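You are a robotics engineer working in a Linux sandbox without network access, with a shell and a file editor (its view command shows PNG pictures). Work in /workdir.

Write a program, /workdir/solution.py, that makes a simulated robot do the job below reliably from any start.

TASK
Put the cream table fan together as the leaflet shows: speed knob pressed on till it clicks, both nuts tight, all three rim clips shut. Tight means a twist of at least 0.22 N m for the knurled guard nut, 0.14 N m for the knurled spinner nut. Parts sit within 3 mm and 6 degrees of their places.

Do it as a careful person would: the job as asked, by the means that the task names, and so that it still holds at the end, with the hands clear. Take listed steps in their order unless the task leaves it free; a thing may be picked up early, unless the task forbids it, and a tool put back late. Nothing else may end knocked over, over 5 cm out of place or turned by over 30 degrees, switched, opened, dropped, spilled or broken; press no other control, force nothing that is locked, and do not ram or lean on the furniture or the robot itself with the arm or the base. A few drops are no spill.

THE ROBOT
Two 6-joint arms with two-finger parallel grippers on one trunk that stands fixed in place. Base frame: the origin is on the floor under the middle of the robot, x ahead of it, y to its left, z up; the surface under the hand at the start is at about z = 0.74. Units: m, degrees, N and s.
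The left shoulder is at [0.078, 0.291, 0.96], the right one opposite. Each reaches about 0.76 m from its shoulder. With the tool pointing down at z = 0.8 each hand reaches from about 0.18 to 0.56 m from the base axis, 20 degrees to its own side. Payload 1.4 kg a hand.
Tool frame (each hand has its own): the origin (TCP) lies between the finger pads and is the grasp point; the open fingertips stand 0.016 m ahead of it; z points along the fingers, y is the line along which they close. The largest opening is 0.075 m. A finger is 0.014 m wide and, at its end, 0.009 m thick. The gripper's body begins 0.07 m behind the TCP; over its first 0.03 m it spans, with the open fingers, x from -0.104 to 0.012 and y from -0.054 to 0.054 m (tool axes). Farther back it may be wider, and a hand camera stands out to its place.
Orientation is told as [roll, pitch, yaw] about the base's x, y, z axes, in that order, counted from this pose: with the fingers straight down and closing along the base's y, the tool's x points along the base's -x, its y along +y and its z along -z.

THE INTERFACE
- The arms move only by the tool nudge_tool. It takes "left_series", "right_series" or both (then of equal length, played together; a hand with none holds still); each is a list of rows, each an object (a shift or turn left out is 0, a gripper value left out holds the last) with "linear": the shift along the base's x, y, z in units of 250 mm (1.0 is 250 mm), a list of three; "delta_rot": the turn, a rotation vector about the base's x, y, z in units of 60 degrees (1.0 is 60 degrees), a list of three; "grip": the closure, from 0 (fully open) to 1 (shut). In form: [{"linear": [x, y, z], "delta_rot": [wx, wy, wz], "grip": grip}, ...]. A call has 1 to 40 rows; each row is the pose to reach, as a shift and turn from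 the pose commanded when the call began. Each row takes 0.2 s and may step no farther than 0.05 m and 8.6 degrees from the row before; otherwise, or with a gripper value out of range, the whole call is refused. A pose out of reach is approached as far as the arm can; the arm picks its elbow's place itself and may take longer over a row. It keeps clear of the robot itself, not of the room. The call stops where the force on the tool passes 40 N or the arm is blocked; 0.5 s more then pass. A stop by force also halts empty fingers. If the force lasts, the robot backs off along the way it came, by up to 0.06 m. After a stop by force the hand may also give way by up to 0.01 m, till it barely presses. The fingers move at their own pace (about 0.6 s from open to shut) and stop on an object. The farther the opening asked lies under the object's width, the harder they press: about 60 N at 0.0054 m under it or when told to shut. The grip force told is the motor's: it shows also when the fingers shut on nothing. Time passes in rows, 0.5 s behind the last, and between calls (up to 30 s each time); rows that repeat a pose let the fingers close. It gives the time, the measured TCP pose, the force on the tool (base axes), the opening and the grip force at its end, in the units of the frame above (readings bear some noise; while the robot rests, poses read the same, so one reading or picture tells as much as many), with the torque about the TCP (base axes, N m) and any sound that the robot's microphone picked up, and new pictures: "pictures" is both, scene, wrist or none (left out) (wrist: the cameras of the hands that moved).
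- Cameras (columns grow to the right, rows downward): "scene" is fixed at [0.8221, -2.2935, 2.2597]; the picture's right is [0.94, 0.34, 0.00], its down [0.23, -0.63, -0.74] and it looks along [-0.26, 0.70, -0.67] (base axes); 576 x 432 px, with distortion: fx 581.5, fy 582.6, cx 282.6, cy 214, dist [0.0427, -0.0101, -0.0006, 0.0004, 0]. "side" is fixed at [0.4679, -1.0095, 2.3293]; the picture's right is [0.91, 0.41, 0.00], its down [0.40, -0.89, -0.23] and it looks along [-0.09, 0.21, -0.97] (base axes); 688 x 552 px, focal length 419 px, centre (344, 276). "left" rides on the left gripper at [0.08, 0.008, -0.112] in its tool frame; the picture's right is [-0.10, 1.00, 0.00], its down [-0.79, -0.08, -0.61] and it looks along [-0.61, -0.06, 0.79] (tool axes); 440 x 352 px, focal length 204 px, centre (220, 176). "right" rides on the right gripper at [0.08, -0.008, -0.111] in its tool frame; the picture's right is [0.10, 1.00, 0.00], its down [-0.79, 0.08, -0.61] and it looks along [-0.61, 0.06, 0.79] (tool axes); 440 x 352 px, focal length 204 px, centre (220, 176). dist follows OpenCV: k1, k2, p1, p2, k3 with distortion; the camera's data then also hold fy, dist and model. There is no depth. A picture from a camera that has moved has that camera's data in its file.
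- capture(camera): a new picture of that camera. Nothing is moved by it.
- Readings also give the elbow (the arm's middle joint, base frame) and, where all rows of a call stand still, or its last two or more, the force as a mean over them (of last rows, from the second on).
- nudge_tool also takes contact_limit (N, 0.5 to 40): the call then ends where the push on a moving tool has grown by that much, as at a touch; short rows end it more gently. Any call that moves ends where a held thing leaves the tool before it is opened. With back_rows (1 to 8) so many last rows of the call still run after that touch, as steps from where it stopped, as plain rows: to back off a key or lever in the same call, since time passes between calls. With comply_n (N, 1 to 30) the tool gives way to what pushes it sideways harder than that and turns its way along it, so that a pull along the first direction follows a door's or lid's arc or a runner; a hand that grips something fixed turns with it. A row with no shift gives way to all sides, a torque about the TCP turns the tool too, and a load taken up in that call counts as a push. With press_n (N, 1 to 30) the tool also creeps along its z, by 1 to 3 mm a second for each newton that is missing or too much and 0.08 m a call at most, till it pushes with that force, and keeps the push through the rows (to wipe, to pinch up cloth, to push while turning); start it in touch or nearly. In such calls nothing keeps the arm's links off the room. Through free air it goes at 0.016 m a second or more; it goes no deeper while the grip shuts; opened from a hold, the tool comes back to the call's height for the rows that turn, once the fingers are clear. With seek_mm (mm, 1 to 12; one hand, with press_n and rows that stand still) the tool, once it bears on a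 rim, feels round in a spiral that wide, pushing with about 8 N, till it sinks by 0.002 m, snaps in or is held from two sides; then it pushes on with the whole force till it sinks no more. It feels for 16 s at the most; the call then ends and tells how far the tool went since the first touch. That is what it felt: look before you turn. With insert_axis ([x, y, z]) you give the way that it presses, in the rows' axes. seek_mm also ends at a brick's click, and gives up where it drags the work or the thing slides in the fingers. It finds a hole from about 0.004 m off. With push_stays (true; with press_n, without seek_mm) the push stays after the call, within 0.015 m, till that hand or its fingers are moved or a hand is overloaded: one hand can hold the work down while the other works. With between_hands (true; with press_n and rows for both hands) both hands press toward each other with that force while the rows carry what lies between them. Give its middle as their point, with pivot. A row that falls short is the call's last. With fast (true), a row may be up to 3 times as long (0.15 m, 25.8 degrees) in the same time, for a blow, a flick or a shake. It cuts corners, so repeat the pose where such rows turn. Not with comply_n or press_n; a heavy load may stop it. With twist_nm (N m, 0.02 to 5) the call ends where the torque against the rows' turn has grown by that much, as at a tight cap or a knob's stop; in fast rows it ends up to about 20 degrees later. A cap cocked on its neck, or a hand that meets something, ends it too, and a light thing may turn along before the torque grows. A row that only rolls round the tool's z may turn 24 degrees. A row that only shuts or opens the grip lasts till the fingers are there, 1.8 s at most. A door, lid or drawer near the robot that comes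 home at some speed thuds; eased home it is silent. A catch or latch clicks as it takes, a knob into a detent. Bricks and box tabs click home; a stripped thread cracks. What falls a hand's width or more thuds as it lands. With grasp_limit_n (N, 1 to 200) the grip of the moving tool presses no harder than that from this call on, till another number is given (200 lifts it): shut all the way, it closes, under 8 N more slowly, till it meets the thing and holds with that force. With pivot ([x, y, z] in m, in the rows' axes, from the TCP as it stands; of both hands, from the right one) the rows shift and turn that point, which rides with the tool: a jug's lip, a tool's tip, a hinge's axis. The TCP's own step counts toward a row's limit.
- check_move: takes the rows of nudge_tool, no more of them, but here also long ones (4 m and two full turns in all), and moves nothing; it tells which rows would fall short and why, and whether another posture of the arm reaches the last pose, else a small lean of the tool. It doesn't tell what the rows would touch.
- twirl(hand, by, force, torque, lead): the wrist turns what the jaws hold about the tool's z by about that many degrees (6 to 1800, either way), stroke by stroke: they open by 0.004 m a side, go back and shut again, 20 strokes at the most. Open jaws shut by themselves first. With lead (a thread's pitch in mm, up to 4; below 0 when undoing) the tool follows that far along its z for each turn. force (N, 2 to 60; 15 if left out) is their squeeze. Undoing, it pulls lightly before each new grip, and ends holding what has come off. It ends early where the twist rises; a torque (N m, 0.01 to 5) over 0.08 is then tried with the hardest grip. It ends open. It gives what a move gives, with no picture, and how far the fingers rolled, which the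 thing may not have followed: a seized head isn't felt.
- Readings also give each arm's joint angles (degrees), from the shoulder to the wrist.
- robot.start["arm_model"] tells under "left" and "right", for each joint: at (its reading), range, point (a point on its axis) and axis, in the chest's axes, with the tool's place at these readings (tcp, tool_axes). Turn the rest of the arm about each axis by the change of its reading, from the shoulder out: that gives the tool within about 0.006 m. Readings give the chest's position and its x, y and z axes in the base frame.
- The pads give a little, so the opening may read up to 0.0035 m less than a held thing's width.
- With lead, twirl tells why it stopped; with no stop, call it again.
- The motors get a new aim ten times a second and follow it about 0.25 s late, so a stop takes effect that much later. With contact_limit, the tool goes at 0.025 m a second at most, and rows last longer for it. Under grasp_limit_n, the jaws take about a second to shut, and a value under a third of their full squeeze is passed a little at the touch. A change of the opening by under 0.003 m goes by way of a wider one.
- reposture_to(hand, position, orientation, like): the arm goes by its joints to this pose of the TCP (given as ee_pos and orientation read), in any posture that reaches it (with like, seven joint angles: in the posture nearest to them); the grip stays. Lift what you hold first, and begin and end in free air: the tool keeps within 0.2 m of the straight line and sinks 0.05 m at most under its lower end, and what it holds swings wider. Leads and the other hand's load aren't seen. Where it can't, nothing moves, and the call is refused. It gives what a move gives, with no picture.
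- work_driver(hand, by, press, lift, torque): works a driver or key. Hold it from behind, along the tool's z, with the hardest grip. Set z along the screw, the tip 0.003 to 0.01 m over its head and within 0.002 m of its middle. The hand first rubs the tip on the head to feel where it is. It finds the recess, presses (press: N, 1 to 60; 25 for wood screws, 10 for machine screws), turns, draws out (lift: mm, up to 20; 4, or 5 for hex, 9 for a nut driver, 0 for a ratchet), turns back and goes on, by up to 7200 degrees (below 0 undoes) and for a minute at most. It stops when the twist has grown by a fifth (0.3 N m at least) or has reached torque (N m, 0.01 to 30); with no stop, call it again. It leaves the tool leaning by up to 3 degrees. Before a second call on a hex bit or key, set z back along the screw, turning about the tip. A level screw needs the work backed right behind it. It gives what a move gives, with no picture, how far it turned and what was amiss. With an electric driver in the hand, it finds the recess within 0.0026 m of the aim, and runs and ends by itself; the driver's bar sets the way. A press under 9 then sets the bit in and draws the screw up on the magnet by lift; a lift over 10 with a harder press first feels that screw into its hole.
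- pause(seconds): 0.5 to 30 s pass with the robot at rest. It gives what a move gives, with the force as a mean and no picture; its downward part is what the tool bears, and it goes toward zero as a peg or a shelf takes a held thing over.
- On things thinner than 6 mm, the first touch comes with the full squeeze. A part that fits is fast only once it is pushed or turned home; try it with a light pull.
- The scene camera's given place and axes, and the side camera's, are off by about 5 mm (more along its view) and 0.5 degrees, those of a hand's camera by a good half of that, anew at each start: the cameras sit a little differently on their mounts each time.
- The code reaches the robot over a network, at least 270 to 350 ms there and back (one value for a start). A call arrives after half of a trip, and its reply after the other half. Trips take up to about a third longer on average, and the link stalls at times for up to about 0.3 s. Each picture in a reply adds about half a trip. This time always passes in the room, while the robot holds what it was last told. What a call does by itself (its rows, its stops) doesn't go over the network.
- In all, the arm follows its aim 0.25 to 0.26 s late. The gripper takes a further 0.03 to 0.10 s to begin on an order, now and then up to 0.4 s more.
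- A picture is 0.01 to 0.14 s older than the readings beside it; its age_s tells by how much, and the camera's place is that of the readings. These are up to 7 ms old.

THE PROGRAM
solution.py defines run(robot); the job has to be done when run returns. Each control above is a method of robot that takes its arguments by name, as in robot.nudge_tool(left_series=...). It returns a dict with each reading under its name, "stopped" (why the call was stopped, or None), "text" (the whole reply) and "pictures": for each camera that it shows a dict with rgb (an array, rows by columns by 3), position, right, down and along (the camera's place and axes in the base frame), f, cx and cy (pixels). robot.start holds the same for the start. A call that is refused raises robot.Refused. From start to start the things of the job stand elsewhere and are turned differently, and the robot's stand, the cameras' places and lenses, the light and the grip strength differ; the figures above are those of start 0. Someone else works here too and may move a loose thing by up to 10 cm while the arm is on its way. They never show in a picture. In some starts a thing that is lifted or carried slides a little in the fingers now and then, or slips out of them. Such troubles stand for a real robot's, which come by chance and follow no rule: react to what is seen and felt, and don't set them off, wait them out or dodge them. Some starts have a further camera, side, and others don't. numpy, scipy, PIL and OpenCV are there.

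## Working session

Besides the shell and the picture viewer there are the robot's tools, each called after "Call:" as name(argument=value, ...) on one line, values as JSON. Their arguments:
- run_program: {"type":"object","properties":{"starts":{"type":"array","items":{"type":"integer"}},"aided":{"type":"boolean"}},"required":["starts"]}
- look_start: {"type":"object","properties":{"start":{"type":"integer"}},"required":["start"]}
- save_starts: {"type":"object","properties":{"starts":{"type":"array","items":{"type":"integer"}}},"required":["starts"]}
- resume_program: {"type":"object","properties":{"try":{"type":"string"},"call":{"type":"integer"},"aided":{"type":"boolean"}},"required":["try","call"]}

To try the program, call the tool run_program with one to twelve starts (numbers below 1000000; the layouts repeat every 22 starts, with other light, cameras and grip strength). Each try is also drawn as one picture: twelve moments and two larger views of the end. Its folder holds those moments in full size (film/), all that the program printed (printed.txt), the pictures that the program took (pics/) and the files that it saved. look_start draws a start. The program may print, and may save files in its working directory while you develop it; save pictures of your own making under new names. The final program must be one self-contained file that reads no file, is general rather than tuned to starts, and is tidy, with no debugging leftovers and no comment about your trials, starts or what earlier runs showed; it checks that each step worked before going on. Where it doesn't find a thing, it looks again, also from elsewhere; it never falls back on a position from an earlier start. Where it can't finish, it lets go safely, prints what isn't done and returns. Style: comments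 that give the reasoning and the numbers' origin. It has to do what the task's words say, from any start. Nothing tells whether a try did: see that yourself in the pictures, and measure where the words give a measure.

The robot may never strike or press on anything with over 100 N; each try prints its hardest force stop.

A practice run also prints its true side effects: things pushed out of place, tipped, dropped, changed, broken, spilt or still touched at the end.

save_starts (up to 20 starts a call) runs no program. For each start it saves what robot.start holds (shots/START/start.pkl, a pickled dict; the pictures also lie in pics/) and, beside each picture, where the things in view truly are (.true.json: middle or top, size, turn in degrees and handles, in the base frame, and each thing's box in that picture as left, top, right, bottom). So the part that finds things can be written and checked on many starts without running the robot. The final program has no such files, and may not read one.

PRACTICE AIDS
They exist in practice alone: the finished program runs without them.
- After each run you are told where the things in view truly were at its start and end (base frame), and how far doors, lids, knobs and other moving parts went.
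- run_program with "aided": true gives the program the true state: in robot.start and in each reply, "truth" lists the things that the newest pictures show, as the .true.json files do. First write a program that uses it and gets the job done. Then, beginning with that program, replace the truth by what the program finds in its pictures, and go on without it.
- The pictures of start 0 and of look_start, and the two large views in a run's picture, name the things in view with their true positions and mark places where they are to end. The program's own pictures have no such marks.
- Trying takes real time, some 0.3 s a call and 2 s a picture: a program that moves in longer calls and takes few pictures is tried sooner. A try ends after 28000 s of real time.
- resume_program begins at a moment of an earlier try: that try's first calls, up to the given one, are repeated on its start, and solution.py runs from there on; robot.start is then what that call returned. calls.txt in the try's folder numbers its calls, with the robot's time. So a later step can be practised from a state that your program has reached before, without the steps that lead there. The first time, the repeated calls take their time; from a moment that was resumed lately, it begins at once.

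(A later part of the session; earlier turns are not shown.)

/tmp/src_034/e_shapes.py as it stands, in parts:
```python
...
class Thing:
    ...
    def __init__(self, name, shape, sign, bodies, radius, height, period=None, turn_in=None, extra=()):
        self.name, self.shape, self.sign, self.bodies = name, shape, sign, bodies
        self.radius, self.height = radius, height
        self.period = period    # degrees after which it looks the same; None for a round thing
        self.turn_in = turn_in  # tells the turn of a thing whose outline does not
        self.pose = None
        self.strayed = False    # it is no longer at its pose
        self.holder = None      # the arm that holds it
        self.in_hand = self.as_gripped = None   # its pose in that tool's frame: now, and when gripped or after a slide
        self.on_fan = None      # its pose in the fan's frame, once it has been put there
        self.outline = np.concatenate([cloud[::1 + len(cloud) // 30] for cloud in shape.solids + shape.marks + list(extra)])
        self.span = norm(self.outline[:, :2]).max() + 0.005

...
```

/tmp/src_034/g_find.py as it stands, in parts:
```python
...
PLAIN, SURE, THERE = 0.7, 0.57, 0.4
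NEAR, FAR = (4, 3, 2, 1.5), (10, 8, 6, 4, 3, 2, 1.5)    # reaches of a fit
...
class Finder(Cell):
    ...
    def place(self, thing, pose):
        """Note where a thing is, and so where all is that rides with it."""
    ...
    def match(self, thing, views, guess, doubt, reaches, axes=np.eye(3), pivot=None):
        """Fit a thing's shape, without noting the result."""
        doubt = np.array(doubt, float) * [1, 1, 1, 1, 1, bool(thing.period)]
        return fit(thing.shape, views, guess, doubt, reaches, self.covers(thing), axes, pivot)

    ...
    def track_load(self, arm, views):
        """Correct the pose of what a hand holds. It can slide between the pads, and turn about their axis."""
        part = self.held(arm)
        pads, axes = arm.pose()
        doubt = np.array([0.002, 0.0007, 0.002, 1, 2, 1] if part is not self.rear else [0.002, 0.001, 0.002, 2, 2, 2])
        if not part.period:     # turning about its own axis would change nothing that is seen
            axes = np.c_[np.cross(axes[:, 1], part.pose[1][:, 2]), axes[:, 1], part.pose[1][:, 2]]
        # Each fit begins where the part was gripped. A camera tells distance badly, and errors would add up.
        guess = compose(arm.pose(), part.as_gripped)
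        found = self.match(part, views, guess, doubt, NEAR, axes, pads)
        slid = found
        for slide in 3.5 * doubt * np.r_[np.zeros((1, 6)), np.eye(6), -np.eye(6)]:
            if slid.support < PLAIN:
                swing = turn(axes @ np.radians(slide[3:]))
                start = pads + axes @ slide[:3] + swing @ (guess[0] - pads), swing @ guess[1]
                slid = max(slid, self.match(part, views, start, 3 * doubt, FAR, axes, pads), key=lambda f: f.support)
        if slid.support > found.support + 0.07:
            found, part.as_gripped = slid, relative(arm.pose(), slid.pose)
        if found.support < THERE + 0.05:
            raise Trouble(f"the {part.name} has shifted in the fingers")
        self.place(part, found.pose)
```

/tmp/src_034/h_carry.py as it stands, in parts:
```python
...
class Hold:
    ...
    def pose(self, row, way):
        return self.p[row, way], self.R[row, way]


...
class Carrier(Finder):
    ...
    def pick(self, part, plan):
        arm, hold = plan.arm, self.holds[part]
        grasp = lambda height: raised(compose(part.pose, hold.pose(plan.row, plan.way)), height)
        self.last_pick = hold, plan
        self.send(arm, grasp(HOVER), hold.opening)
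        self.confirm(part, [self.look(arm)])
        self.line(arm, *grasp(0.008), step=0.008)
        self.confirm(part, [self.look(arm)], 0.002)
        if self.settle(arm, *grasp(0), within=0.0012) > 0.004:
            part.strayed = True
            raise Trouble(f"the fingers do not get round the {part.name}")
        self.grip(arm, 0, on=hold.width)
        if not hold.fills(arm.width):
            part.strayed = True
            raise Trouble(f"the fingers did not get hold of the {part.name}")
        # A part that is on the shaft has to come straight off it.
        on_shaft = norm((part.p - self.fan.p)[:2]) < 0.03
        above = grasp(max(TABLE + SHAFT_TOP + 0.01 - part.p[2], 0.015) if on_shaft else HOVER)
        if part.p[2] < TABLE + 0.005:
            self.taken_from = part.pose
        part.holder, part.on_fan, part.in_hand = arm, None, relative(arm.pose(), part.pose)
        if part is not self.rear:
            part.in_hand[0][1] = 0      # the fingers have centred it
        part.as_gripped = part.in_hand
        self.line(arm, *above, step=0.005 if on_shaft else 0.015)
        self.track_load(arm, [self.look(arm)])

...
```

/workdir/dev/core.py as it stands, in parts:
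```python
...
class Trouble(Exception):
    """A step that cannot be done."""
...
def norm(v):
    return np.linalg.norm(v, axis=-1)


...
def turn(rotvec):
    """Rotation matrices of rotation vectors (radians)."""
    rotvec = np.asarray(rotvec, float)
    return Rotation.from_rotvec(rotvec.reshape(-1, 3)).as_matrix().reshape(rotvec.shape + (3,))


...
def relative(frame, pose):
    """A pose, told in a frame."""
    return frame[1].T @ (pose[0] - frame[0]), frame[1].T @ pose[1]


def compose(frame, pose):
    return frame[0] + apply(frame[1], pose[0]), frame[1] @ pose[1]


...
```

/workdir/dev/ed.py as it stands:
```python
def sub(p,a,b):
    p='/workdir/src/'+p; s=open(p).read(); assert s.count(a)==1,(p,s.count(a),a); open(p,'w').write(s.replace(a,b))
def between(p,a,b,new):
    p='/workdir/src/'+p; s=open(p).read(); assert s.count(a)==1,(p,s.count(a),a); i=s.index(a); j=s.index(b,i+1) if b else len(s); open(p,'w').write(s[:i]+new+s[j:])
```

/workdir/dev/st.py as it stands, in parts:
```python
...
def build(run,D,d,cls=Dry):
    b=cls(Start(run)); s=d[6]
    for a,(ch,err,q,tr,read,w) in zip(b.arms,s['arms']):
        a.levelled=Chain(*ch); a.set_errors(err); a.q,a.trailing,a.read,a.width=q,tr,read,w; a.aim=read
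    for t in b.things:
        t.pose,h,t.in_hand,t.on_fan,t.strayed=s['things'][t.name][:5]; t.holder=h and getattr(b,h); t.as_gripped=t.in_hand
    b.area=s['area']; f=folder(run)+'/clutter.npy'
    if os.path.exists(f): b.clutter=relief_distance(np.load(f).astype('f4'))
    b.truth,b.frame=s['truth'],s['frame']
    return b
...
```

```bash
cd /workdir; cat > /tmp/e1.py <<'EOF'
import sys
sys.path.insert(0,'dev')
from ed import *
between('g_find.py','''        # Each fit begins where the part was gripped.''',None,'''        # Each fit begins where the part was gripped, or where it was last seen to have slid.
        # A camera tells distance badly, and errors would add up.
        gripped = compose(arm.pose(), part.as_gripped)
        found = self.match(part, views, gripped, doubt, NEAR, axes, pads)
        if part.as_slid:
            again = self.match(part, views, compose(arm.pose(), part.as_slid), doubt, NEAR, axes, pads)
            found, part.as_slid = (again, part.as_slid) if again.support > found.support + 0.03 else (found, None)

        def credit(fitted):     # far slides are rare, and edges behind the part may pass for them
            moved = norm(relative(fitted.pose, arm.pose())[0] - relative(gripped, arm.pose())[0])
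            return fitted.support - 8 * max(moved - 0.004, 0)

        slid = found
        for slide in 3.5 * doubt * np.r_[np.zeros((1, 6)), np.eye(6), -np.eye(6)]:
            if credit(slid) < PLAIN:
                swing = turn(axes @ np.radians(slide[3:]))
                start = compose((pads + axes @ slide[:3], swing), (found.pose[0] - pads, found.pose[1]))
                slid = max(slid, self.match(part, views, start, 3 * doubt, FAR, axes, pads), key=credit)
        if credit(slid) > credit(found) + 0.07:
            found, part.as_slid = slid, relative(arm.pose(), slid.pose)
        if found.support < THERE + 0.05:
            raise Trouble(f"the {part.name} has shifted in the fingers")
        self.place(part, found.pose)
''')
sub('h_carry.py','''        part.as_gripped = part.in_hand
''','''        part.as_gripped, part.as_slid = part.in_hand, None
''')
sub('e_shapes.py','''        self.in_hand = self.as_gripped = None   # its pose in that tool's frame: now, and when gripped or after a slide
''','''        self.in_hand = self.as_gripped = self.as_slid = None    # its pose in that tool's frame
''')
EOF
python3 /tmp/e1.py; sed -i 's/t.as_gripped=t.in_hand/t.as_gripped=t.in_hand; t.as_slid=None/' dev/st.py; export OMP_NUM_THREADS=1 OPENBLAS_NUM_THREADS=1; python3 dev/mk.py dev; ls runs | grep -v "^0[012]" | tr '\n' ' '
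```

```text
030_start66 030_start69 030_start70 030_start71 030_start73 030_start75 030_start76 030_start77 030_start79 030_start84 030_start86 030_start87 031_start101 031_start102 031_start103 031_start104 031_start105 031_start106 031_start107 031_start108 031_start109 031_start86 031_start87 031_start98 032_start114 032_start120 032_start121 032_start123 032_start124 032_start125 032_start126 032_start127 032_start128 032_start129 032_start130 032_start131 033_start131 034_start1 034_start128 034_start131 034_start134 034_start135 034_start137 034_start138 034_start139 034_start140 034_start144 034_start22 034_start31 035_start128 035_start131 036_start131 037_start128 037_start131 037_start31 038_start128 038_start131 038_start158 038_start164 038_start165 038_start167 038_start168 038_start169 038_start170 038_start171 038_start173 038_start174 039_start131 
```

```bash
cd /workdir; export OMP_NUM_THREADS=1 OPENBLAS_NUM_THREADS=1; cat > dev/all22.txt <<'EOF'
034_start22 034_start1 034_start134 034_start135 038_start158 034_start137 034_start138 034_start139 034_start140 034_start31 038_start164
038_start165 034_start144 038_start167 038_start168 038_start169 038_start170 038_start171 038_start128 038_start173 038_start174 038_start131
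EOF
(python3 dev/dry2.py $(sed -n 1p dev/all22.txt) > /tmp/d1.txt 2>&1 &) ; python3 dev/dry2.py $(sed -n 2p dev/all22.txt) > /tmp/d2.txt 2>&1; sleep 20; cat /tmp/d1.txt /tmp/d2.txt
```

```text
034_start22  spe:r1.8/35 press:r9 rea:r2.2/5 s100 gua:l1.6/30 DRAG:l49@150,dn1,m2.1 pro:l2.1/35 s100 spi:l1.7/40 fro:l2.1/35 cl4.1 cr4.1 cl3.9 | 234 calls 69 pics 41s
034_start1  spe:r1.8/35 press:r18 s100 gua:l1.6/30> rea:r2.2/0 s100 gua:r1.6/25 DRAG:l50@-135,dn-7,m2.1 pro:r2.1/35 s100 spi:r1.8/40 fro:r2.1/30 cl4.1 cr4.1 cl3.8 | 255 calls 72 pics 42s
034_start134  spe:l1.5/40 press:r10 rea:r2.2/0 s100 gua:l1.5/30 DRAG:r70@-105,dn10,m2.1 pro:r2.1/40 s100 spi:l1.8/40 fro:l2.1/35 cr4.1 cr4.1 cl4.0 | 230 calls 69 pics 41s
034_start135  spe:l1.6/0> spe:r1.6/35 press:r10 s100 gua:l1.5/40> DRAG:l110@135,dn-3,m0.6 DRAG:l29@165,dn-12,m1.3 rea:r2.2/0 s100 gua:r1.5/40 pro:r1.3/40 s100 spi:r1.8/40 fro:r2.1/40 cr4.1 cr3.9 cl3.3 | 278 calls 77 pics 47s
038_start158  spe:r1.8/35 press:r17 rea:r2.2/0 s100 gua:l1.5/40 DRAG:r70@-90,dn6,m2.1 pro:r2.1/40 s100 spi:r1.8/35 fro:r2.1/40 cl3.6 cl4.1 cr4.1 | 238 calls 69 pics 37s
034_start137  spe:l1.8/40 press:r10 rea:r2.2/0 s100 gua:l1.6/30 pro:r1.4/45 s100 spi:l1.8/35 fro:l2.1/35 cl4.1 cr4.1 cl4.0 | 219 calls 67 pics 39s
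034_start138  spe:r1.8/35 press:r17 rea:r2.2/0 s100 gua:l1.6/30 DRAG:r50@-105,dn10,m2.1 pro:r2.1/40 s100 spi:l1.8/40 fro:l2.1/35 cl4.1 cr4.1 cl3.8 | 230 calls 69 pics 40s
034_start139  spe:r1.8/35 press:r9 rea:r2.2/0 s100 gua:r1.6/30 DRAG:r69@-149,dn-11,m2.1 pro:r2.1/35 s100 spi:r1.8/30 fro:r2.1/35 cl4.1 cr4.0 cl3.8 | 244 calls 69 pics 36s
034_start140  spe:r1.5/45 press:r13 s100 gua:l1.6/25> rea:r2.2/0 s100 gua:r1.6/25 DRAG:r130@-120,dn5,m2.1 pro:r2.1/35 s100 spi:r1.8/40 fro:r2.1/35 cl4.1 cr4.1 cl3.6 | 255 calls 72 pics 40s
034_start31  spe:l1.3/45 press:r13 rea:r2.2/0 s100 gua:r1.5/35 DRAG:r110@-120,dn16,m2.1 pro:r2.1/40 s100 spi:l1.6/35> spi:r1.6/30 fro:r2.1/35 cr4.1 cr4.1 cl3.6 | 248 calls 72 pics 42s
038_start164  spe:l1.5/40 press:l21 rea:r2.2/0 s100 gua:l1.4/40 DRAG:l90@150,dn-10,m2.1 pro:l2.1/35 s100 spi:r1.8/35 fro:r2.1/30 cl4.1 cr4.1 cr2.8 | 234 calls 69 pics 36s
038_start165  spe:r1.3/45 press:r10 rea:r2.2/0 s100 gua:l1.6/30> gua:r1.6/25 DRAG:r110@-105,dn9,m2.1 pro:r2.1/40 s100 spi:l1.5/45 fro:r2.1/35 cl4.1 cr4.1 cl3.8 | 257 calls 72 pics 41s
034_start144  spe:l1.8/40 press:r18 rea:r2.2/0 s100 gua:l1.6/0> gua:r1.5/35 DRAG:r130@-105,dn9,m2.1 pro:r2.1/40 s100 spi:l1.8/0> spi:r1.7/35 fro:r2.1/35 cl4.1 cr4.1 cl3.4 | 260 calls 75 pics 41s
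038_start167  spe:l1.6/20> spe:r1.8/35 press:r9 rea:r2.2/0 s100 gua:r1.5/35> gua:r1.6/25 DRAG:r190@-105,dn13,m2.1 pro:r2.1/30 s100 spi:r1.4/45> spi:r1.8/35 fro:r2.1/35 cl4.1 cr3.8 cl3.9 | 281 calls 78 pics 59s
038_start168  spe:l1.8/40 press:r9 rea:r2.2/0 s100 gua:l1.5/35 DRAG:l30@-150,dn-12,m2.1 pro:r2.1/40 s100 spi:r1.8/30 fro:r2.1/30 cl4.1 cr4.1 cl3.8 | 232 calls 69 pics 37s
038_start169  spe:r1.8/35 press:r10 rea:r2.2/0 s100 gua:l1.6/30 pro:r1.3/45 s100 spi:l1.8/35 fro:l2.1/35 cl4.1 cr4.1 cl3.9 | 225 calls 67 pics 30s
038_start170  spe:r1.8/35 press:r10 s100 spi:l1.8/20> rea:r2.2/0 s100 gua:l1.5/35 DRAG:r69@-105,dn10,m2.1 pro:r2.1/40 s100 spi:l1.8/40 fro:l2.1/35 cl4.1 cr4.1 cl3.8 | 253 calls 72 pics 47s
038_start171  spe:r1.5/35 press:r9 rea:r2.2/0 s100 gua:r1.6/45> gua:r1.6/30 s100 spi:r1.7/40> DRAG:l90@150,dn-10,m2.0 pro:r2.1/35 s100 spi:r1.8/40 fro:r2.1/35 cr4.1 cr4.0 cl3.6 | 264 calls 75 pics 48s
038_start128  spe:r1.8/40 press:r10 rea:r2.2/0 s100 gua:r1.6/45> gua:r1.6/30 DRAG:r110@-105,dn10,m1.3 DRAG:r50@-135,dn-15,m2.1 pro:r2.1/40 s100 spi:r1.8/40 fro:r2.1/35 cr4.1 cr3.9 cl3.7 | 261 calls 74 pics 38s
038_start173  spe:l1.8/35 press:r18 rea:r2.2/0 s100 gua:l1.5/35 pro:l1.8/40 s100 spi:r1.8/35 fro:r2.1/35 cl4.1 cr4.1 cl3.6 | 222 calls 67 pics 33s
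038_start174  spe:l1.8/40> spe:r1.7/40 press:r9 rea:r1.5/25 s100 gua:l1.6/40> gua:r1.6/30 DRAG:r110@-105,dn9,m2.1 pro:r2.1/40 s100 spi:l1.6/40> spi:r1.6/25 fro:r2.1/30 cr4.1 cr4.0 cl3.8 | 280 calls 78 pics 49s
038_start131  spe:l1.3/45 press:l26 rea:r2.2/0 s100 gua:r1.5/35 pro:r1.7/45 s100 spi:r1.8/35 fro:r2.1/25 cl4.1 cr4.1 cr3.0 | 220 calls 67 pics 28s
```

Call:
run_program(starts=[176,177,178,179,181,182,183,184,185,186,188,189], aided=true)

```text
start 176: the program ran to its end; ended at 1805 s after 699 calls; force stops 0; side effects: none; picture: runs/040_start176/film.png
truly, at the start (base frame, m): cream table fan middle [0.427, -0.075, 0.841], turned -42.0 degrees; rear guard middle [0.579, -0.272, 0.757], turned 65.0 degrees; blue propeller middle [0.656, -0.028, 0.753], turned -130.0 degrees; front guard middle [0.278, 0.076, 0.768], turned -47.0 degrees; speed knob middle [0.425, 0.197, 0.749], turned 43.0 degrees; knurled guard nut middle [0.489, 0.157, 0.747], turned 158.0 degrees; knurled spinner nut middle [0.571, 0.14, 0.749], turned -159.0 degrees; back rim clip middle [0.353, 0.147, 0.748], turned to 110.0 degrees (shut 0.0, open 110.0); right rim clip middle [0.302, -0.025, 0.748], turned to 110.0 degrees (shut 0.0, open 110.0); left rim clip middle [0.179, 0.105, 0.748], turned to 110.0 degrees (shut 0.0, open 110.0); red plug middle [0.288, 0.285, 0.746], turned -45.0 degrees; red test lead middle [0.181, 0.207, 0.742]; red plug middle [0.26, 0.314, 0.746], turned -45.0 degrees; yellow plug middle [0.232, 0.342, 0.746], turned -45.0 degrees; yellow test lead middle [0.124, 0.263, 0.742]; yellow plug middle [0.203, 0.37, 0.746], turned -45.0 degrees
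truly, at the end (base frame, m): cream table fan middle [0.427, -0.074, 0.841], turned -43.0 degrees; rear guard middle [0.448, -0.052, 0.907], turned 137.0 degrees; blue propeller middle [0.443, -0.052, 0.922], turned -141.0 degrees; front guard middle [0.448, -0.052, 0.949], turned -44.0 degrees; speed knob middle [0.381, -0.124, 0.773], turned 7.0 degrees; knurled guard nut middle [0.448, -0.052, 0.899], turned 87.0 degrees; knurled spinner nut middle [0.448, -0.052, 0.945], turned -155.0 degrees; right rim clip middle [0.474, -0.143, 0.919], turned to 0.0 degrees (shut 0.0, open 110.0); red test lead middle [0.181, 0.207, 0.742]; yellow test lead middle [0.124, 0.263, 0.742]; back rim clip middle [0.514, 0.015, 0.919], turned to -0.0 degrees (shut 0.0, open 110.0)
truly, parts that move: back rim clip turns from 0 (shut) to 110 (open) degrees: 110 at the start, -0 to 110 on the way, -0 at the end; right rim clip turns from 0 (shut) to 110 (open) degrees: 110 at the start, -0 to 110 on the way, 0 at the end; left rim clip turns from 0 (shut) to 110 (open) degrees: 110 at the start, -0 to 110 on the way, 0 at the end
The fan is put together.
calls 699 clock 1804.8 real 1878 cpu 110

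start 177: the program ran to its end; ended at 1778 s after 688 calls; force stops 0; side effects: none; picture: runs/040_start177/film.png
truly, at the start (base frame, m): cream table fan middle [0.429, -0.07, 0.841], turned -42.0 degrees; rear guard middle [0.563, -0.206, 0.757], turned -38.0 degrees; blue propeller middle [0.67, -0.009, 0.753], turned 39.0 degrees; front guard middle [0.289, 0.08, 0.768], turned -35.0 degrees; speed knob middle [0.462, 0.11, 0.749], turned 54.0 degrees; knurled guard nut middle [0.514, 0.054, 0.747], turned 136.0 degrees; knurled spinner nut middle [0.354, 0.254, 0.749], turned -148.0 degrees; back rim clip middle [0.349, 0.164, 0.748], turned to 110.0 degrees (shut 0.0, open 110.0); red plug middle [0.288, 0.285, 0.746], turned -45.0 degrees; red plug middle [0.26, 0.314, 0.746], turned -45.0 degrees; yellow plug middle [0.232, 0.342, 0.746], turned -45.0 degrees; red test lead middle [0.181, 0.207, 0.742]; yellow plug middle [0.203, 0.37, 0.746], turned -45.0 degrees; yellow test lead middle [0.124, 0.263, 0.742]; right rim clip middle [0.332, -0.014, 0.748], turned to 110.0 degrees (shut 0.0, open 110.0)
truly, at the end (base frame, m): cream table fan middle [0.429, -0.069, 0.841], turned -43.0 degrees; rear guard middle [0.449, -0.047, 0.907], turned -42.0 degrees; blue propeller middle [0.446, -0.051, 0.922], turned -87.0 degrees; front guard middle [0.449, -0.047, 0.949], turned -43.0 degrees; speed knob middle [0.383, -0.119, 0.773], turned 45.0 degrees; knurled guard nut middle [0.449, -0.047, 0.899], turned -158.0 degrees; knurled spinner nut middle [0.449, -0.047, 0.945], turned -67.0 degrees; yellow plug middle [0.232, 0.342, 0.746], turned -45.0 degrees; red plug middle [0.26, 0.314, 0.746], turned -45.0 degrees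; yellow plug middle [0.203, 0.37, 0.746], turned -45.0 degrees; red plug middle [0.288, 0.285, 0.746], turned -45.0 degrees; right rim clip middle [0.476, -0.137, 0.919], turned to 0.0 degrees (shut 0.0, open 110.0); yellow test lead middle [0.124, 0.263, 0.742]; red test lead middle [0.181, 0.207, 0.742]; red plug middle [0.034, 0.54, 0.746], turned -45.0 degrees; red test lead middle [-0.045, 0.433, 0.742]
truly, parts that move: back rim clip turns from 0 (shut) to 110 (open) degrees: 110 at the start, 0.3 to 110 on the way, 0.3 at the end; right rim clip turns from 0 (shut) to 110 (open) degrees: 110 at the start, -0 to 110 on the way, 0 at the end; left rim clip turns from 0 (shut) to 110 (open) degrees: 110 at the start, 0.1 to 110 on the way, 0.1 at the end
The fan is put together.
calls 688 clock 1777.8 real 1877 cpu 108

start 178: the program ran to its end; ended at 1817 s after 686 calls; force stops 0; side effects: none; picture: runs/040_start178/film.png
truly, at the start (base frame, m): cream table fan middle [0.427, -0.084, 0.841], turned -41.0 degrees; rear guard middle [0.559, -0.216, 0.757], turned -48.0 degrees; blue propeller middle [0.691, -0.051, 0.753], turned 5.0 degrees; front guard middle [0.316, 0.116, 0.768], turned -52.0 degrees; speed knob middle [0.438, 0.188, 0.749], turned 30.0 degrees; knurled guard nut middle [0.406, 0.256, 0.747], turned -21.0 degrees; knurled spinner nut middle [0.576, 0.068, 0.749], turned -144.0 degrees; left rim clip middle [0.22, 0.154, 0.748], turned to 110.0 degrees (shut 0.0, open 110.0); back rim clip middle [0.397, 0.18, 0.748], turned to 110.0 degrees (shut 0.0, open 110.0); right rim clip middle [0.331, 0.014, 0.748], turned to 110.0 degrees (shut 0.0, open 110.0); red plug middle [0.288, 0.285, 0.746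], turned -45.0 degrees; red test lead middle [0.181, 0.207, 0.742]; red plug middle [0.26, 0.314, 0.746], turned -45.0 degrees; yellow plug middle [0.232, 0.342, 0.746], turned -45.0 degrees; yellow test lead middle [0.124, 0.263, 0.742]; yellow plug middle [0.203, 0.37, 0.746], turned -45.0 degrees
truly, at the end (base frame, m): cream table fan middle [0.428, -0.082, 0.841], turned -41.0 degrees; rear guard middle [0.447, -0.06, 0.907], turned -40.0 degrees; blue propeller middle [0.45, -0.064, 0.922], turned -17.0 degrees; front guard middle [0.448, -0.059, 0.949], turned -42.0 degrees; speed knob middle [0.383, -0.134, 0.773], turned 58.0 degrees; knurled guard nut middle [0.447, -0.06, 0.899], turned -111.0 degrees; knurled spinner nut middle [0.447, -0.06, 0.945], turned -85.0 degrees; right rim clip middle [0.476, -0.149, 0.919], turned to 0.0 degrees (shut 0.0, open 110.0); red test lead middle [0.181, 0.207, 0.742]; yellow test lead middle [0.124, 0.263, 0.742]; back rim clip middle [0.511, 0.011, 0.919], turned to -0.0 degrees (shut 0.0, open 110.0)
truly, parts that move: left rim clip turns from 0 (shut) to 110 (open) degrees: 110 at the start, -0 to 110 on the way, 0 at the end; back rim clip turns from 0 (shut) to 110 (open) degrees: 110 at the start, -0 to 110 on the way, -0 at the end; right rim clip turns from 0 (shut) to 110 (open) degrees: 110 at the start, -0 to 110 on the way, 0 at the end
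The fan is put together.
calls 686 clock 1816.6 real 1884 cpu 102

start 179: the program ran to its end; ended at 2041 s after 811 calls; force stops 0; side effects: none; picture: runs/040_start179/film.png
truly, at the start (base frame, m): cream table fan middle [0.535, -0.164, 0.841], turned -45.0 degrees; rear guard middle [0.655, -0.289, 0.757], turned -47.0 degrees; blue propeller middle [0.722, -0.064, 0.753], turned -39.0 degrees; front guard middle [0.429, -0.015, 0.768], turned -48.0 degrees; speed knob middle [0.527, 0.216, 0.749], turned 91.0 degrees; knurled guard nut middle [0.627, 0.046, 0.747], turned 55.0 degrees; knurled spinner nut middle [0.448, 0.167, 0.749], turned -102.0 degrees; black plug middle [0.189, 0.384, 0.746], turned -45.0 degrees; black plug middle [0.161, 0.413, 0.746], turned -45.0 degrees; red plug middle [0.217, 0.356, 0.746], turned -45.0 degrees; red plug middle [0.246, 0.328, 0.746], turned -45.0 degrees; red plug middle [0.104, 0.469, 0.746], turned -45.0 degrees; yellow plug middle [0.274, 0.299, 0.746], turned -45.0 degrees; yellow plug middle [0.076, 0.497, 0.746], turned -45.0 degrees; yellow plug middle [0.302, 0.271, 0.746], turned -45.0 degrees; yellow plug middle [0.048, 0.526, 0.746], turned -45.0 degrees
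truly, at the end (base frame, m): cream table fan middle [0.536, -0.163, 0.841], turned -46.0 degrees; rear guard middle [0.557, -0.142, 0.907], turned -45.0 degrees; blue propeller middle [0.555, -0.147, 0.922], turned -74.0 degrees; front guard middle [0.557, -0.143, 0.949], turned -47.0 degrees; speed knob middle [0.487, -0.211, 0.773], turned 77.0 degrees; knurled guard nut middle [0.557, -0.142, 0.899], turned 32.0 degrees; knurled spinner nut middle [0.557, -0.142, 0.945], turned -86.0 degrees; yellow plug middle [0.302, 0.271, 0.746], turned -45.0 degrees; red plug middle [0.331, 0.243, 0.746], turned -45.0 degrees; red plug middle [0.359, 0.214, 0.746], turned -45.0 degrees; left rim clip middle [0.467, -0.115, 0.919], turned to 0.0 degrees (shut 0.0, open 110.0); red test lead middle [0.139, 0.249, 0.742]; red plug middle [0.104, 0.469, 0.746], turned -45.0 degrees; yellow test lead middle [0.195, 0.193, 0.742]; yellow plug middle [0.076, 0.497, 0.746], turned -45.0 degrees; red test lead middle [0.252, 0.136, 0.742]
truly, parts that move: left rim clip turns from 0 (shut) to 110 (open) degrees: 110 at the start, -0 to 110 on the way, 0 at the end; back rim clip turns from 0 (shut) to 110 (open) degrees: 110 at the start, -0 to 110 on the way, 0 at the end; right rim clip turns from 0 (shut) to 110 (open) degrees: 110 at the start, 0.1 to 110 on the way, 0.1 at the end
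The fan is put together.
calls 811 clock 2040.9 real 2122 cpu 117

start 181: the program ran to its end; ended at 1795 s after 708 calls; force stops 0; side effects: none; picture: runs/040_start181/film.png
truly, at the start (base frame, m): cream table fan middle [0.403, -0.046, 0.841], turned -37.0 degrees; rear guard middle [0.536, -0.188, 0.757], turned -43.0 degrees; blue propeller middle [0.656, -0.016, 0.753], turned 5.0 degrees; front guard middle [0.273, 0.092, 0.768], turned -45.0 degrees; speed knob middle [0.502, 0.069, 0.749], turned 143.0 degrees; knurled guard nut middle [0.483, 0.151, 0.747], turned 109.0 degrees; knurled spinner nut middle [0.434, 0.2, 0.749], turned 2.0 degrees; back rim clip middle [0.346, 0.165, 0.748], turned to 110.0 degrees (shut 0.0, open 110.0); right rim clip middle [0.299, -0.008, 0.748], turned to 110.0 degrees (shut 0.0, open 110.0); left rim clip middle [0.173, 0.119, 0.748], turned to 110.0 degrees (shut 0.0, open 110.0); red plug middle [0.253, 0.321, 0.746], turned -45.0 degrees; red test lead middle [0.146, 0.242, 0.742]; red plug middle [0.224, 0.349, 0.746], turned -45.0 degrees; yellow plug middle [0.196, 0.377, 0.746], turned -45.0 degrees
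truly, at the end (base frame, m): cream table fan middle [0.402, -0.045, 0.841], turned -37.0 degrees; rear guard middle [0.42, -0.021, 0.907], turned -36.0 degrees; blue propeller middle [0.421, -0.026, 0.922], turned -39.0 degrees; front guard middle [0.421, -0.021, 0.949], turned -37.0 degrees; speed knob middle [0.361, -0.099, 0.773], turned -105.0 degrees; knurled guard nut middle [0.42, -0.021, 0.899], turned 173.0 degrees; knurled spinner nut middle [0.42, -0.021, 0.945], turned 60.0 degrees; yellow plug middle [0.196, 0.377, 0.746], turned -45.0 degrees; right rim clip middle [0.459, -0.107, 0.919], turned to 0.0 degrees (shut 0.0, open 110.0); back rim clip middle [0.477, 0.055, 0.919], turned to 0.2 degrees (shut 0.0, open 110.0)
truly, parts that move: back rim clip turns from 0 (shut) to 110 (open) degrees: 110 at the start, 0.2 to 110 on the way, 0.2 at the end; right rim clip turns from 0 (shut) to 110 (open) degrees: 110 at the start, -0 to 110 on the way, 0 at the end; left rim clip turns from 0 (shut) to 110 (open) degrees: 110 at the start, -0 to 110 on the way, 0 at the end
The fan is put together.
calls 708 clock 1794.6 real 1896 cpu 152

start 182: the program ran to its end; ended at 1742 s after 683 calls; force stops 0; side effects: none; picture: runs/040_start182/film.png
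truly, at the start (base frame, m): cream table fan middle [0.434, -0.065, 0.841], turned -50.0 degrees; rear guard middle [0.569, -0.23, 0.757], turned -46.0 degrees; blue propeller middle [0.691, -0.051, 0.753], turned 5.0 degrees; front guard middle [0.29, 0.081, 0.768], turned -51.0 degrees; speed knob middle [0.41, 0.182, 0.749], turned -29.0 degrees; knurled guard nut middle [0.534, 0.18, 0.747], turned -178.0 degrees; knurled spinner nut middle [0.566, 0.113, 0.749], turned 126.0 degrees; back rim clip middle [0.371, 0.146, 0.748], turned to 110.0 degrees (shut 0.0, open 110.0); red plug middle [0.288, 0.285, 0.746], turned -45.0 degrees; left rim clip middle [0.194, 0.118, 0.748], turned to 110.0 degrees (shut 0.0, open 110.0); red test lead middle [0.181, 0.207, 0.742]; red plug middle [0.26, 0.314, 0.746], turned -45.0 degrees; yellow plug middle [0.232, 0.342, 0.746], turned -45.0 degrees; yellow test lead middle [0.124, 0.263, 0.742]; right rim clip middle [0.307, -0.021, 0.748], turned to 110.0 degrees (shut 0.0, open 110.0); yellow plug middle [0.203, 0.37, 0.746], turned -45.0 degrees
truly, at the end (base frame, m): cream table fan middle [0.434, -0.065, 0.841], turned -50.0 degrees; rear guard middle [0.456, -0.045, 0.907], turned -49.0 degrees; blue propeller middle [0.458, -0.05, 0.922], turned -32.0 degrees; front guard middle [0.456, -0.046, 0.949], turned -50.0 degrees; speed knob middle [0.381, -0.108, 0.773], turned -79.0 degrees; knurled guard nut middle [0.457, -0.045, 0.899], turned 126.0 degrees; knurled spinner nut middle [0.457, -0.045, 0.945], turned -158.0 degrees; yellow plug middle [0.232, 0.342, 0.746], turned -45.0 degrees; red plug middle [0.26, 0.314, 0.746], turned -45.0 degrees; yellow plug middle [0.203, 0.37, 0.746], turned -45.0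 degrees; red plug middle [0.288, 0.285, 0.746], turned -45.0 degrees; right rim clip middle [0.472, -0.139, 0.919], turned to 0.1 degrees (shut 0.0, open 110.0); yellow test lead middle [0.124, 0.263, 0.742]; red test lead middle [0.181, 0.207, 0.742]; red plug middle [0.062, 0.512, 0.746], turned -45.0 degrees; left rim clip middle [0.367, -0.014, 0.919], turned to 0.0 degrees (shut 0.0, open 110.0)
truly, parts that move: back rim clip turns from 0 (shut) to 110 (open) degrees: 110 at the start, 0 to 110 on the way, 0 at the end; left rim clip turns from 0 (shut) to 110 (open) degrees: 110 at the start, -0 to 110 on the way, 0 at the end; right rim clip turns from 0 (shut) to 110 (open) degrees: 110 at the start, 0.1 to 110 on the way, 0.1 at the end
The fan is put together.
calls 683 clock 1741.4 real 1857 cpu 108

start 183: the program ran to its end; ended at 1828 s after 696 calls; force stops 0; side effects: none; picture: runs/040_start183/film.png
truly, at the start (base frame, m): cream table fan middle [0.459, -0.078, 0.841], turned -37.0 degrees; rear guard middle [0.587, -0.223, 0.757], turned -46.0 degrees; blue propeller middle [0.721, -0.076, 0.753], turned 130.0 degrees; front guard middle [0.291, 0.068, 0.768], turned -46.0 degrees; speed knob middle [0.477, 0.153, 0.749], turned -134.0 degrees; knurled guard nut middle [0.411, 0.185, 0.747], turned 28.0 degrees; knurled spinner nut middle [0.306, 0.243, 0.749], turned -139.0 degrees; back rim clip middle [0.366, 0.14, 0.748], turned to 110.0 degrees (shut 0.0, open 110.0); left rim clip middle [0.192, 0.096, 0.748], turned to 110.0 degrees (shut 0.0, open 110.0); red test lead middle [0.181, 0.207, 0.742]; red plug middle [0.288, 0.285, 0.746], turned -45.0 degrees; right rim clip middle [0.317, -0.033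, 0.748], turned to 110.0 degrees (shut 0.0, open 110.0); red plug middle [0.26, 0.314, 0.746], turned -45.0 degrees; yellow plug middle [0.232, 0.342, 0.746], turned -45.0 degrees; yellow test lead middle [0.124, 0.263, 0.742]; red plug middle [0.175, 0.398, 0.746], turned -45.0 degrees
truly, at the end (base frame, m): cream table fan middle [0.46, -0.078, 0.841], turned -37.0 degrees; rear guard middle [0.478, -0.054, 0.907], turned -36.0 degrees; blue propeller middle [0.481, -0.051, 0.922], turned 84.0 degrees; front guard middle [0.477, -0.055, 0.949], turned -36.0 degrees; speed knob middle [0.419, -0.132, 0.773], turned -133.0 degrees; knurled guard nut middle [0.478, -0.054, 0.899], turned 36.0 degrees; knurled spinner nut middle [0.478, -0.054, 0.945], turned -61.0 degrees; yellow plug middle [0.232, 0.342, 0.746], turned -45.0 degrees; red plug middle [0.26, 0.314, 0.746], turned -45.0 degrees; red plug middle [0.175, 0.398, 0.746], turned -45.0 degrees; right rim clip middle [0.515, -0.141, 0.919], turned to 0.2 degrees (shut 0.0, open 110.0); yellow test lead middle [0.124, 0.263, 0.742]; left rim clip middle [0.383, -0.045, 0.919], turned to 0.0 degrees (shut 0.0, open 110.0); red test lead middle [0.181, 0.207, 0.742]
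truly, parts that move: back rim clip turns from 0 (shut) to 110 (open) degrees: 110 at the start, -0 to 110 on the way, -0 at the end; left rim clip turns from 0 (shut) to 110 (open) degrees: 110 at the start, -0 to 110 on the way, 0 at the end; right rim clip turns from 0 (shut) to 110 (open) degrees: 110 at the start, 0.2 to 110 on the way, 0.2 at the end
fit_rear_guard: the rear guard is not where it was
The fan is put together.
calls 696 clock 1827.8 real 2000 cpu 90

start 184: the program ran to its end; ended at 1784 s after 693 calls; force stops 0; side effects: none; picture: runs/040_start184/film.png
truly, at the start (base frame, m): cream table fan middle [0.454, -0.101, 0.841], turned -45.0 degrees; rear guard middle [0.576, -0.224, 0.757], turned -49.0 degrees; blue propeller middle [0.715, -0.079, 0.753], turned -146.0 degrees; front guard middle [0.306, 0.073, 0.768], turned -43.0 degrees; speed knob middle [0.563, 0.124, 0.749], turned 90.0 degrees; knurled guard nut middle [0.544, 0.032, 0.747], turned 151.0 degrees; knurled spinner nut middle [0.341, 0.264, 0.749], turned 7.0 degrees; back rim clip middle [0.377, 0.148, 0.748], turned to 110.0 degrees (shut 0.0, open 110.0); left rim clip middle [0.206, 0.097, 0.748], turned to 110.0 degrees (shut 0.0, open 110.0); right rim clip middle [0.336, -0.026, 0.748], turned to 110.0 degrees (shut 0.0, open 110.0); red test lead middle [0.181, 0.207, 0.742]; red plug middle [0.288, 0.285, 0.746], turned -45.0 degrees; red plug middle [0.26, 0.314, 0.746], turned -45.0 degrees; yellow plug middle [0.232, 0.342, 0.746], turned -45.0 degrees; yellow test lead middle [0.124, 0.263, 0.742]
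truly, at the end (base frame, m): cream table fan middle [0.454, -0.1, 0.841], turned -46.0 degrees; rear guard middle [0.475, -0.079, 0.907], turned -46.0 degrees; blue propeller middle [0.471, -0.078, 0.922], turned -160.0 degrees; front guard middle [0.475, -0.08, 0.949], turned -45.0 degrees; speed knob middle [0.405, -0.148, 0.773], turned 73.0 degrees; knurled guard nut middle [0.476, -0.079, 0.899], turned 99.0 degrees; knurled spinner nut middle [0.476, -0.079, 0.945], turned 70.0 degrees; yellow plug middle [0.232, 0.342, 0.746], turned -45.0 degrees; yellow plug middle [0.203, 0.37, 0.746], turned -45.0 degrees; red plug middle [0.26, 0.314, 0.746], turned -45.0 degrees; red plug middle [0.288, 0.285, 0.746], turned -45.0 degrees; right rim clip middle [0.498, -0.172, 0.919], turned to 0.1 degrees (shut 0.0, open 110.0); yellow test lead middle [0.124, 0.263, 0.742]; red test lead middle [0.181, 0.207, 0.742]; left rim clip middle [0.384, -0.055, 0.919], turned to 0.0 degrees (shut 0.0, open 110.0)
truly, parts that move: back rim clip turns from 0 (shut) to 110 (open) degrees: 110 at the start, -0 to 110 on the way, -0 at the end; left rim clip turns from 0 (shut) to 110 (open) degrees: 110 at the start, -0 to 110 on the way, 0 at the end; right rim clip turns from 0 (shut) to 110 (open) degrees: 110 at the start, 0.1 to 110 on the way, 0.1 at the end
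The fan is put together.
calls 693 clock 1783.8 real 1938 cpu 100

start 185: the program ran to its end; ended at 1929 s after 738 calls; force stops 0; side effects: none; picture: runs/040_start185/film.png
truly, at the start (base frame, m): cream table fan middle [0.472, -0.11, 0.841], turned -48.0 degrees; rear guard middle [0.616, -0.252, 0.757], turned -47.0 degrees; blue propeller middle [0.736, -0.099, 0.753], turned 19.0 degrees; front guard middle [0.354, 0.04, 0.768], turned -37.0 degrees; speed knob middle [0.641, 0.082, 0.749], turned -30.0 degrees; knurled guard nut middle [0.471, 0.143, 0.747], turned -168.0 degrees; knurled spinner nut middle [0.509, 0.221, 0.749], turned -82.0 degrees; red plug middle [0.182, 0.391, 0.746], turned -45.0 degrees; red plug middle [0.21, 0.363, 0.746], turned -45.0 degrees; yellow plug middle [0.239, 0.335, 0.746], turned -45.0 degrees; black plug middle [0.126, 0.448, 0.746], turned -45.0 degrees; yellow plug middle [0.267, 0.306, 0.746], turned -45.0 degrees; red plug middle [0.097, 0.476, 0.746], turned -45.0 degrees; red plug middle [0.295, 0.278, 0.746], turned -45.0 degrees; red plug middle [0.069, 0.504, 0.746], turned -45.0 degrees; red plug middle [0.324, 0.25, 0.746], turned -45.0 degrees
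truly, at the end (base frame, m): cream table fan middle [0.471, -0.109, 0.841], turned -49.0 degrees; rear guard middle [0.494, -0.089, 0.907], turned -48.0 degrees; blue propeller middle [0.493, -0.095, 0.922], turned -54.0 degrees; front guard middle [0.494, -0.09, 0.949], turned -49.0 degrees; speed knob middle [0.42, -0.154, 0.773], turned -119.0 degrees; knurled guard nut middle [0.494, -0.089, 0.899], turned 175.0 degrees; knurled spinner nut middle [0.494, -0.089, 0.945], turned -142.0 degrees; red plug middle [0.295, 0.278, 0.746], turned -45.0 degrees; red plug middle [0.324, 0.25, 0.746], turned -45.0 degrees; right rim clip middle [0.511, -0.183, 0.919], turned to 0.0 degrees (shut 0.0, open 110.0); black plug middle [0.126, 0.448, 0.746], turned -45.0 degrees; yellow test lead middle [0.16, 0.228, 0.742]; red plug middle [0.097, 0.476, 0.746], turned -45.0 degrees; left rim clip middle [0.405, -0.059, 0.919], turned to 0.0 degrees (shut 0.0, open 110.0); red test lead middle [0.217, 0.171, 0.742]; red plug middle [0.069, 0.504, 0.746], turned -45.0 degrees
truly, parts that move: back rim clip turns from 0 (shut) to 110 (open) degrees: 110 at the start, -0 to 110 on the way, 0 at the end; left rim clip turns from 0 (shut) to 110 (open) degrees: 110 at the start, -0 to 110 on the way, 0 at the end; right rim clip turns from 0 (shut) to 110 (open) degrees: 110 at the start, -0 to 110 on the way, 0 at the end
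The fan is put together.
calls 738 clock 1928.6 real 2026 cpu 114

start 186: the program ran to its end; ended at 1944 s after 751 calls; force stops 0; side effects: none; picture: runs/040_start186/film.png
truly, at the start (base frame, m): cream table fan middle [0.504, -0.042, 0.841], turned 140.0 degrees; rear guard middle [0.64, -0.206, 0.757], turned 116.0 degrees; blue propeller middle [0.726, 0.003, 0.753], turned -46.0 degrees; front guard middle [0.317, 0.11, 0.768], turned -40.0 degrees; speed knob middle [0.399, 0.264, 0.749], turned 145.0 degrees; knurled guard nut middle [0.592, 0.076, 0.747], turned -34.0 degrees; knurled spinner nut middle [0.482, 0.169, 0.749], turned 146.0 degrees; left rim clip middle [0.215, 0.128, 0.748], turned to 110.0 degrees (shut 0.0, open 110.0); back rim clip middle [0.383, 0.188, 0.748], turned to 110.0 degrees (shut 0.0, open 110.0); red test lead middle [0.217, 0.242, 0.742]; red plug middle [0.323, 0.321, 0.746], turned -45.0 degrees; red plug middle [0.295, 0.349, 0.746], turned -45.0 degrees; right rim clip middle [0.352, 0.012, 0.748], turned to 110.0 degrees (shut 0.0, open 110.0); yellow test lead middle [0.16, 0.299, 0.742]; yellow plug middle [0.267, 0.377, 0.746], turned -45.0 degrees; yellow plug middle [0.239, 0.406, 0.746], turned -45.0 degrees
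truly, at the end (base frame, m): cream table fan middle [0.504, -0.042, 0.841], turned 140.0 degrees; rear guard middle [0.485, -0.064, 0.907], turned 141.0 degrees; blue propeller middle [0.481, -0.068, 0.922], turned -102.0 degrees; front guard middle [0.483, -0.064, 0.949], turned -99.0 degrees; speed knob middle [0.547, 0.01, 0.773], turned 25.0 degrees; knurled guard nut middle [0.485, -0.065, 0.899], turned 36.0 degrees; knurled spinner nut middle [0.485, -0.065, 0.945], turned -179.0 degrees; right rim clip middle [0.424, -0.137, 0.919], turned to 0.0 degrees (shut 0.0, open 110.0); red plug middle [0.295, 0.349, 0.746], turned -45.0 degrees; yellow plug middle [0.239, 0.406, 0.746], turned -45.0 degrees; red plug middle [0.323, 0.321, 0.746], turned -45.0 degrees; red plug middle [0.182, 0.462, 0.746], turned -45.0 degrees; yellow test lead middle [0.16, 0.299, 0.742]; red test lead middle [0.217, 0.242, 0.742]; back rim clip middle [0.577, -0.079, 0.919], turned to -0.0 degrees (shut 0.0, open 110.0)
truly, parts that move: left rim clip turns from 0 (shut) to 110 (open) degrees: 110 at the start, -0 to 110 on the way, 0 at the end; back rim clip turns from 0 (shut) to 110 (open) degrees: 110 at the start, -0 to 110 on the way, -0 at the end; right rim clip turns from 0 (shut) to 110 (open) degrees: 110 at the start, -0 to 110 on the way, 0 at the end
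The fan is put together.
calls 751 clock 1943.8 real 1998 cpu 96

start 188: the program ran to its end; ended at 1864 s after 730 calls; force stops 0; side effects: none; picture: runs/040_start188/film.png
truly, at the start (base frame, m): cream table fan middle [0.484, -0.05, 0.841], turned -52.0 degrees; rear guard middle [0.614, -0.194, 0.757], turned -44.0 degrees; blue propeller middle [0.727, -0.016, 0.753], turned 5.0 degrees; front guard middle [0.338, 0.09, 0.768], turned -44.0 degrees; speed knob middle [0.572, 0.171, 0.749], turned -152.0 degrees; knurled guard nut middle [0.486, 0.205, 0.747], turned 147.0 degrees; knurled spinner nut middle [0.435, 0.302, 0.749], turned 76.0 degrees; left rim clip middle [0.238, 0.114, 0.748], turned to 110.0 degrees (shut 0.0, open 110.0); red test lead middle [0.217, 0.242, 0.742]; back rim clip middle [0.409, 0.165, 0.748], turned to 110.0 degrees (shut 0.0, open 110.0); red plug middle [0.323, 0.321, 0.746], turned -45.0 degrees; red plug middle [0.295, 0.349, 0.746], turned -45.0 degrees; yellow test lead middle [0.16, 0.299, 0.742]; right rim clip middle [0.367, -0.009, 0.748], turned to 110.0 degrees (shut 0.0, open 110.0); yellow plug middle [0.267, 0.377, 0.746], turned -45.0 degrees; yellow plug middle [0.239, 0.406, 0.746], turned -45.0 degrees
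truly, at the end (base frame, m): cream table fan middle [0.483, -0.05, 0.841], turned -52.0 degrees; rear guard middle [0.507, -0.031, 0.907], turned -51.0 degrees; blue propeller middle [0.507, -0.036, 0.922], turned -50.0 degrees; front guard middle [0.506, -0.031, 0.949], turned -53.0 degrees; speed knob middle [0.43, -0.092, 0.773], turned -156.0 degrees; knurled guard nut middle [0.507, -0.032, 0.899], turned 123.0 degrees; knurled spinner nut middle [0.507, -0.032, 0.945], turned 105.0 degrees; red plug middle [0.323, 0.321, 0.746], turned -45.0 degrees; yellow test lead middle [0.16, 0.299, 0.742]; red test lead middle [0.217, 0.242, 0.742]; right rim clip middle [0.517, -0.125, 0.919], turned to 0.0 degrees (shut 0.0, open 110.0); red plug middle [0.097, 0.547, 0.746], turned -45.0 degrees; red plug middle [0.069, 0.575, 0.746], turned -45.0 degrees; left rim clip middle [0.42, 0.006, 0.919], turned to 0.1 degrees (shut 0.0, open 110.0); red test lead middle [-0.01, 0.468, 0.742]; yellow plug middle [0.041, 0.603, 0.746], turned -45.0 degrees
truly, parts that move: left rim clip turns from 0 (shut) to 110 (open) degrees: 110 at the start, 0.1 to 110 on the way, 0.1 at the end; back rim clip turns from 0 (shut) to 110 (open) degrees: 110 at the start, -0 to 110 on the way, -0 at the end; right rim clip turns from 0 (shut) to 110 (open) degrees: 110 at the start, -0 to 110 on the way, 0 at the end
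The fan is put together.
calls 730 clock 1863.8 real 1976 cpu 105

start 189: the program ran to its end; ended at 1886 s after 754 calls; force stops 0; side effects: none; picture: runs/040_start189/film.png
truly, at the start (base frame, m): cream table fan middle [0.513, -0.152, 0.841], turned -34.0 degrees; rear guard middle [0.648, -0.304, 0.757], turned -47.0 degrees; blue propeller middle [0.698, -0.062, 0.753], turned 138.0 degrees; front guard middle [0.41, 0.076, 0.768], turned -44.0 degrees; speed knob middle [0.496, 0.239, 0.749], turned -139.0 degrees; knurled guard nut middle [0.607, 0.013, 0.747], turned -55.0 degrees; knurled spinner nut middle [0.579, 0.125, 0.749], turned -149.0 degrees; black plug middle [0.189, 0.384, 0.746], turned -45.0 degrees; red plug middle [0.217, 0.356, 0.746], turned -45.0 degrees; black plug middle [0.161, 0.413, 0.746], turned -45.0 degrees; red plug middle [0.246, 0.328, 0.746], turned -45.0 degrees; yellow plug middle [0.274, 0.299, 0.746], turned -45.0 degrees; red plug middle [0.104, 0.469, 0.746], turned -45.0 degrees; yellow plug middle [0.302, 0.271, 0.746], turned -45.0 degrees; yellow plug middle [0.076, 0.497, 0.746], turned -45.0 degrees; red plug middle [0.331, 0.243, 0.746], turned -45.0 degrees
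truly, at the end (base frame, m): cream table fan middle [0.512, -0.151, 0.841], turned -35.0 degrees; rear guard middle [0.529, -0.126, 0.907], turned -34.0 degrees; blue propeller middle [0.533, -0.129, 0.922], turned -4.0 degrees; front guard middle [0.529, -0.127, 0.949], turned -34.0 degrees; speed knob middle [0.474, -0.207, 0.773], turned -125.0 degrees; knurled guard nut middle [0.529, -0.126, 0.899], turned -21.0 degrees; knurled spinner nut middle [0.529, -0.126, 0.945], turned -118.0 degrees; yellow plug middle [0.302, 0.271, 0.746], turned -45.0 degrees; left rim clip middle [0.435, -0.121, 0.919], turned to 0.1 degrees (shut 0.0, open 110.0); red plug middle [0.331, 0.243, 0.746], turned -45.0 degrees; red plug middle [0.359, 0.214, 0.746], turned -45.0 degrees; right rim clip middle [0.57, -0.212, 0.919], turned to -0.0 degrees (shut 0.0, open 110.0); red plug middle [0.104, 0.469, 0.746], turned -45.0 degrees; red test lead middle [0.139, 0.249, 0.742]; yellow test lead middle [0.195, 0.193, 0.742]; yellow plug middle [0.076, 0.497, 0.746], turned -45.0 degrees
truly, parts that move: left rim clip turns from 0 (shut) to 110 (open) degrees: 110 at the start, 0.1 to 110 on the way, 0.1 at the end; back rim clip turns from 0 (shut) to 110 (open) degrees: 110 at the start, -0 to 110 on the way, 0 at the end; right rim clip turns from 0 (shut) to 110 (open) degrees: 110 at the start, -0 to 110 on the way, -0 at the end
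fit_knob: the speed knob is not where it was
The fan is put together.
calls 754 clock 1886.0 real 2011 cpu 156
```

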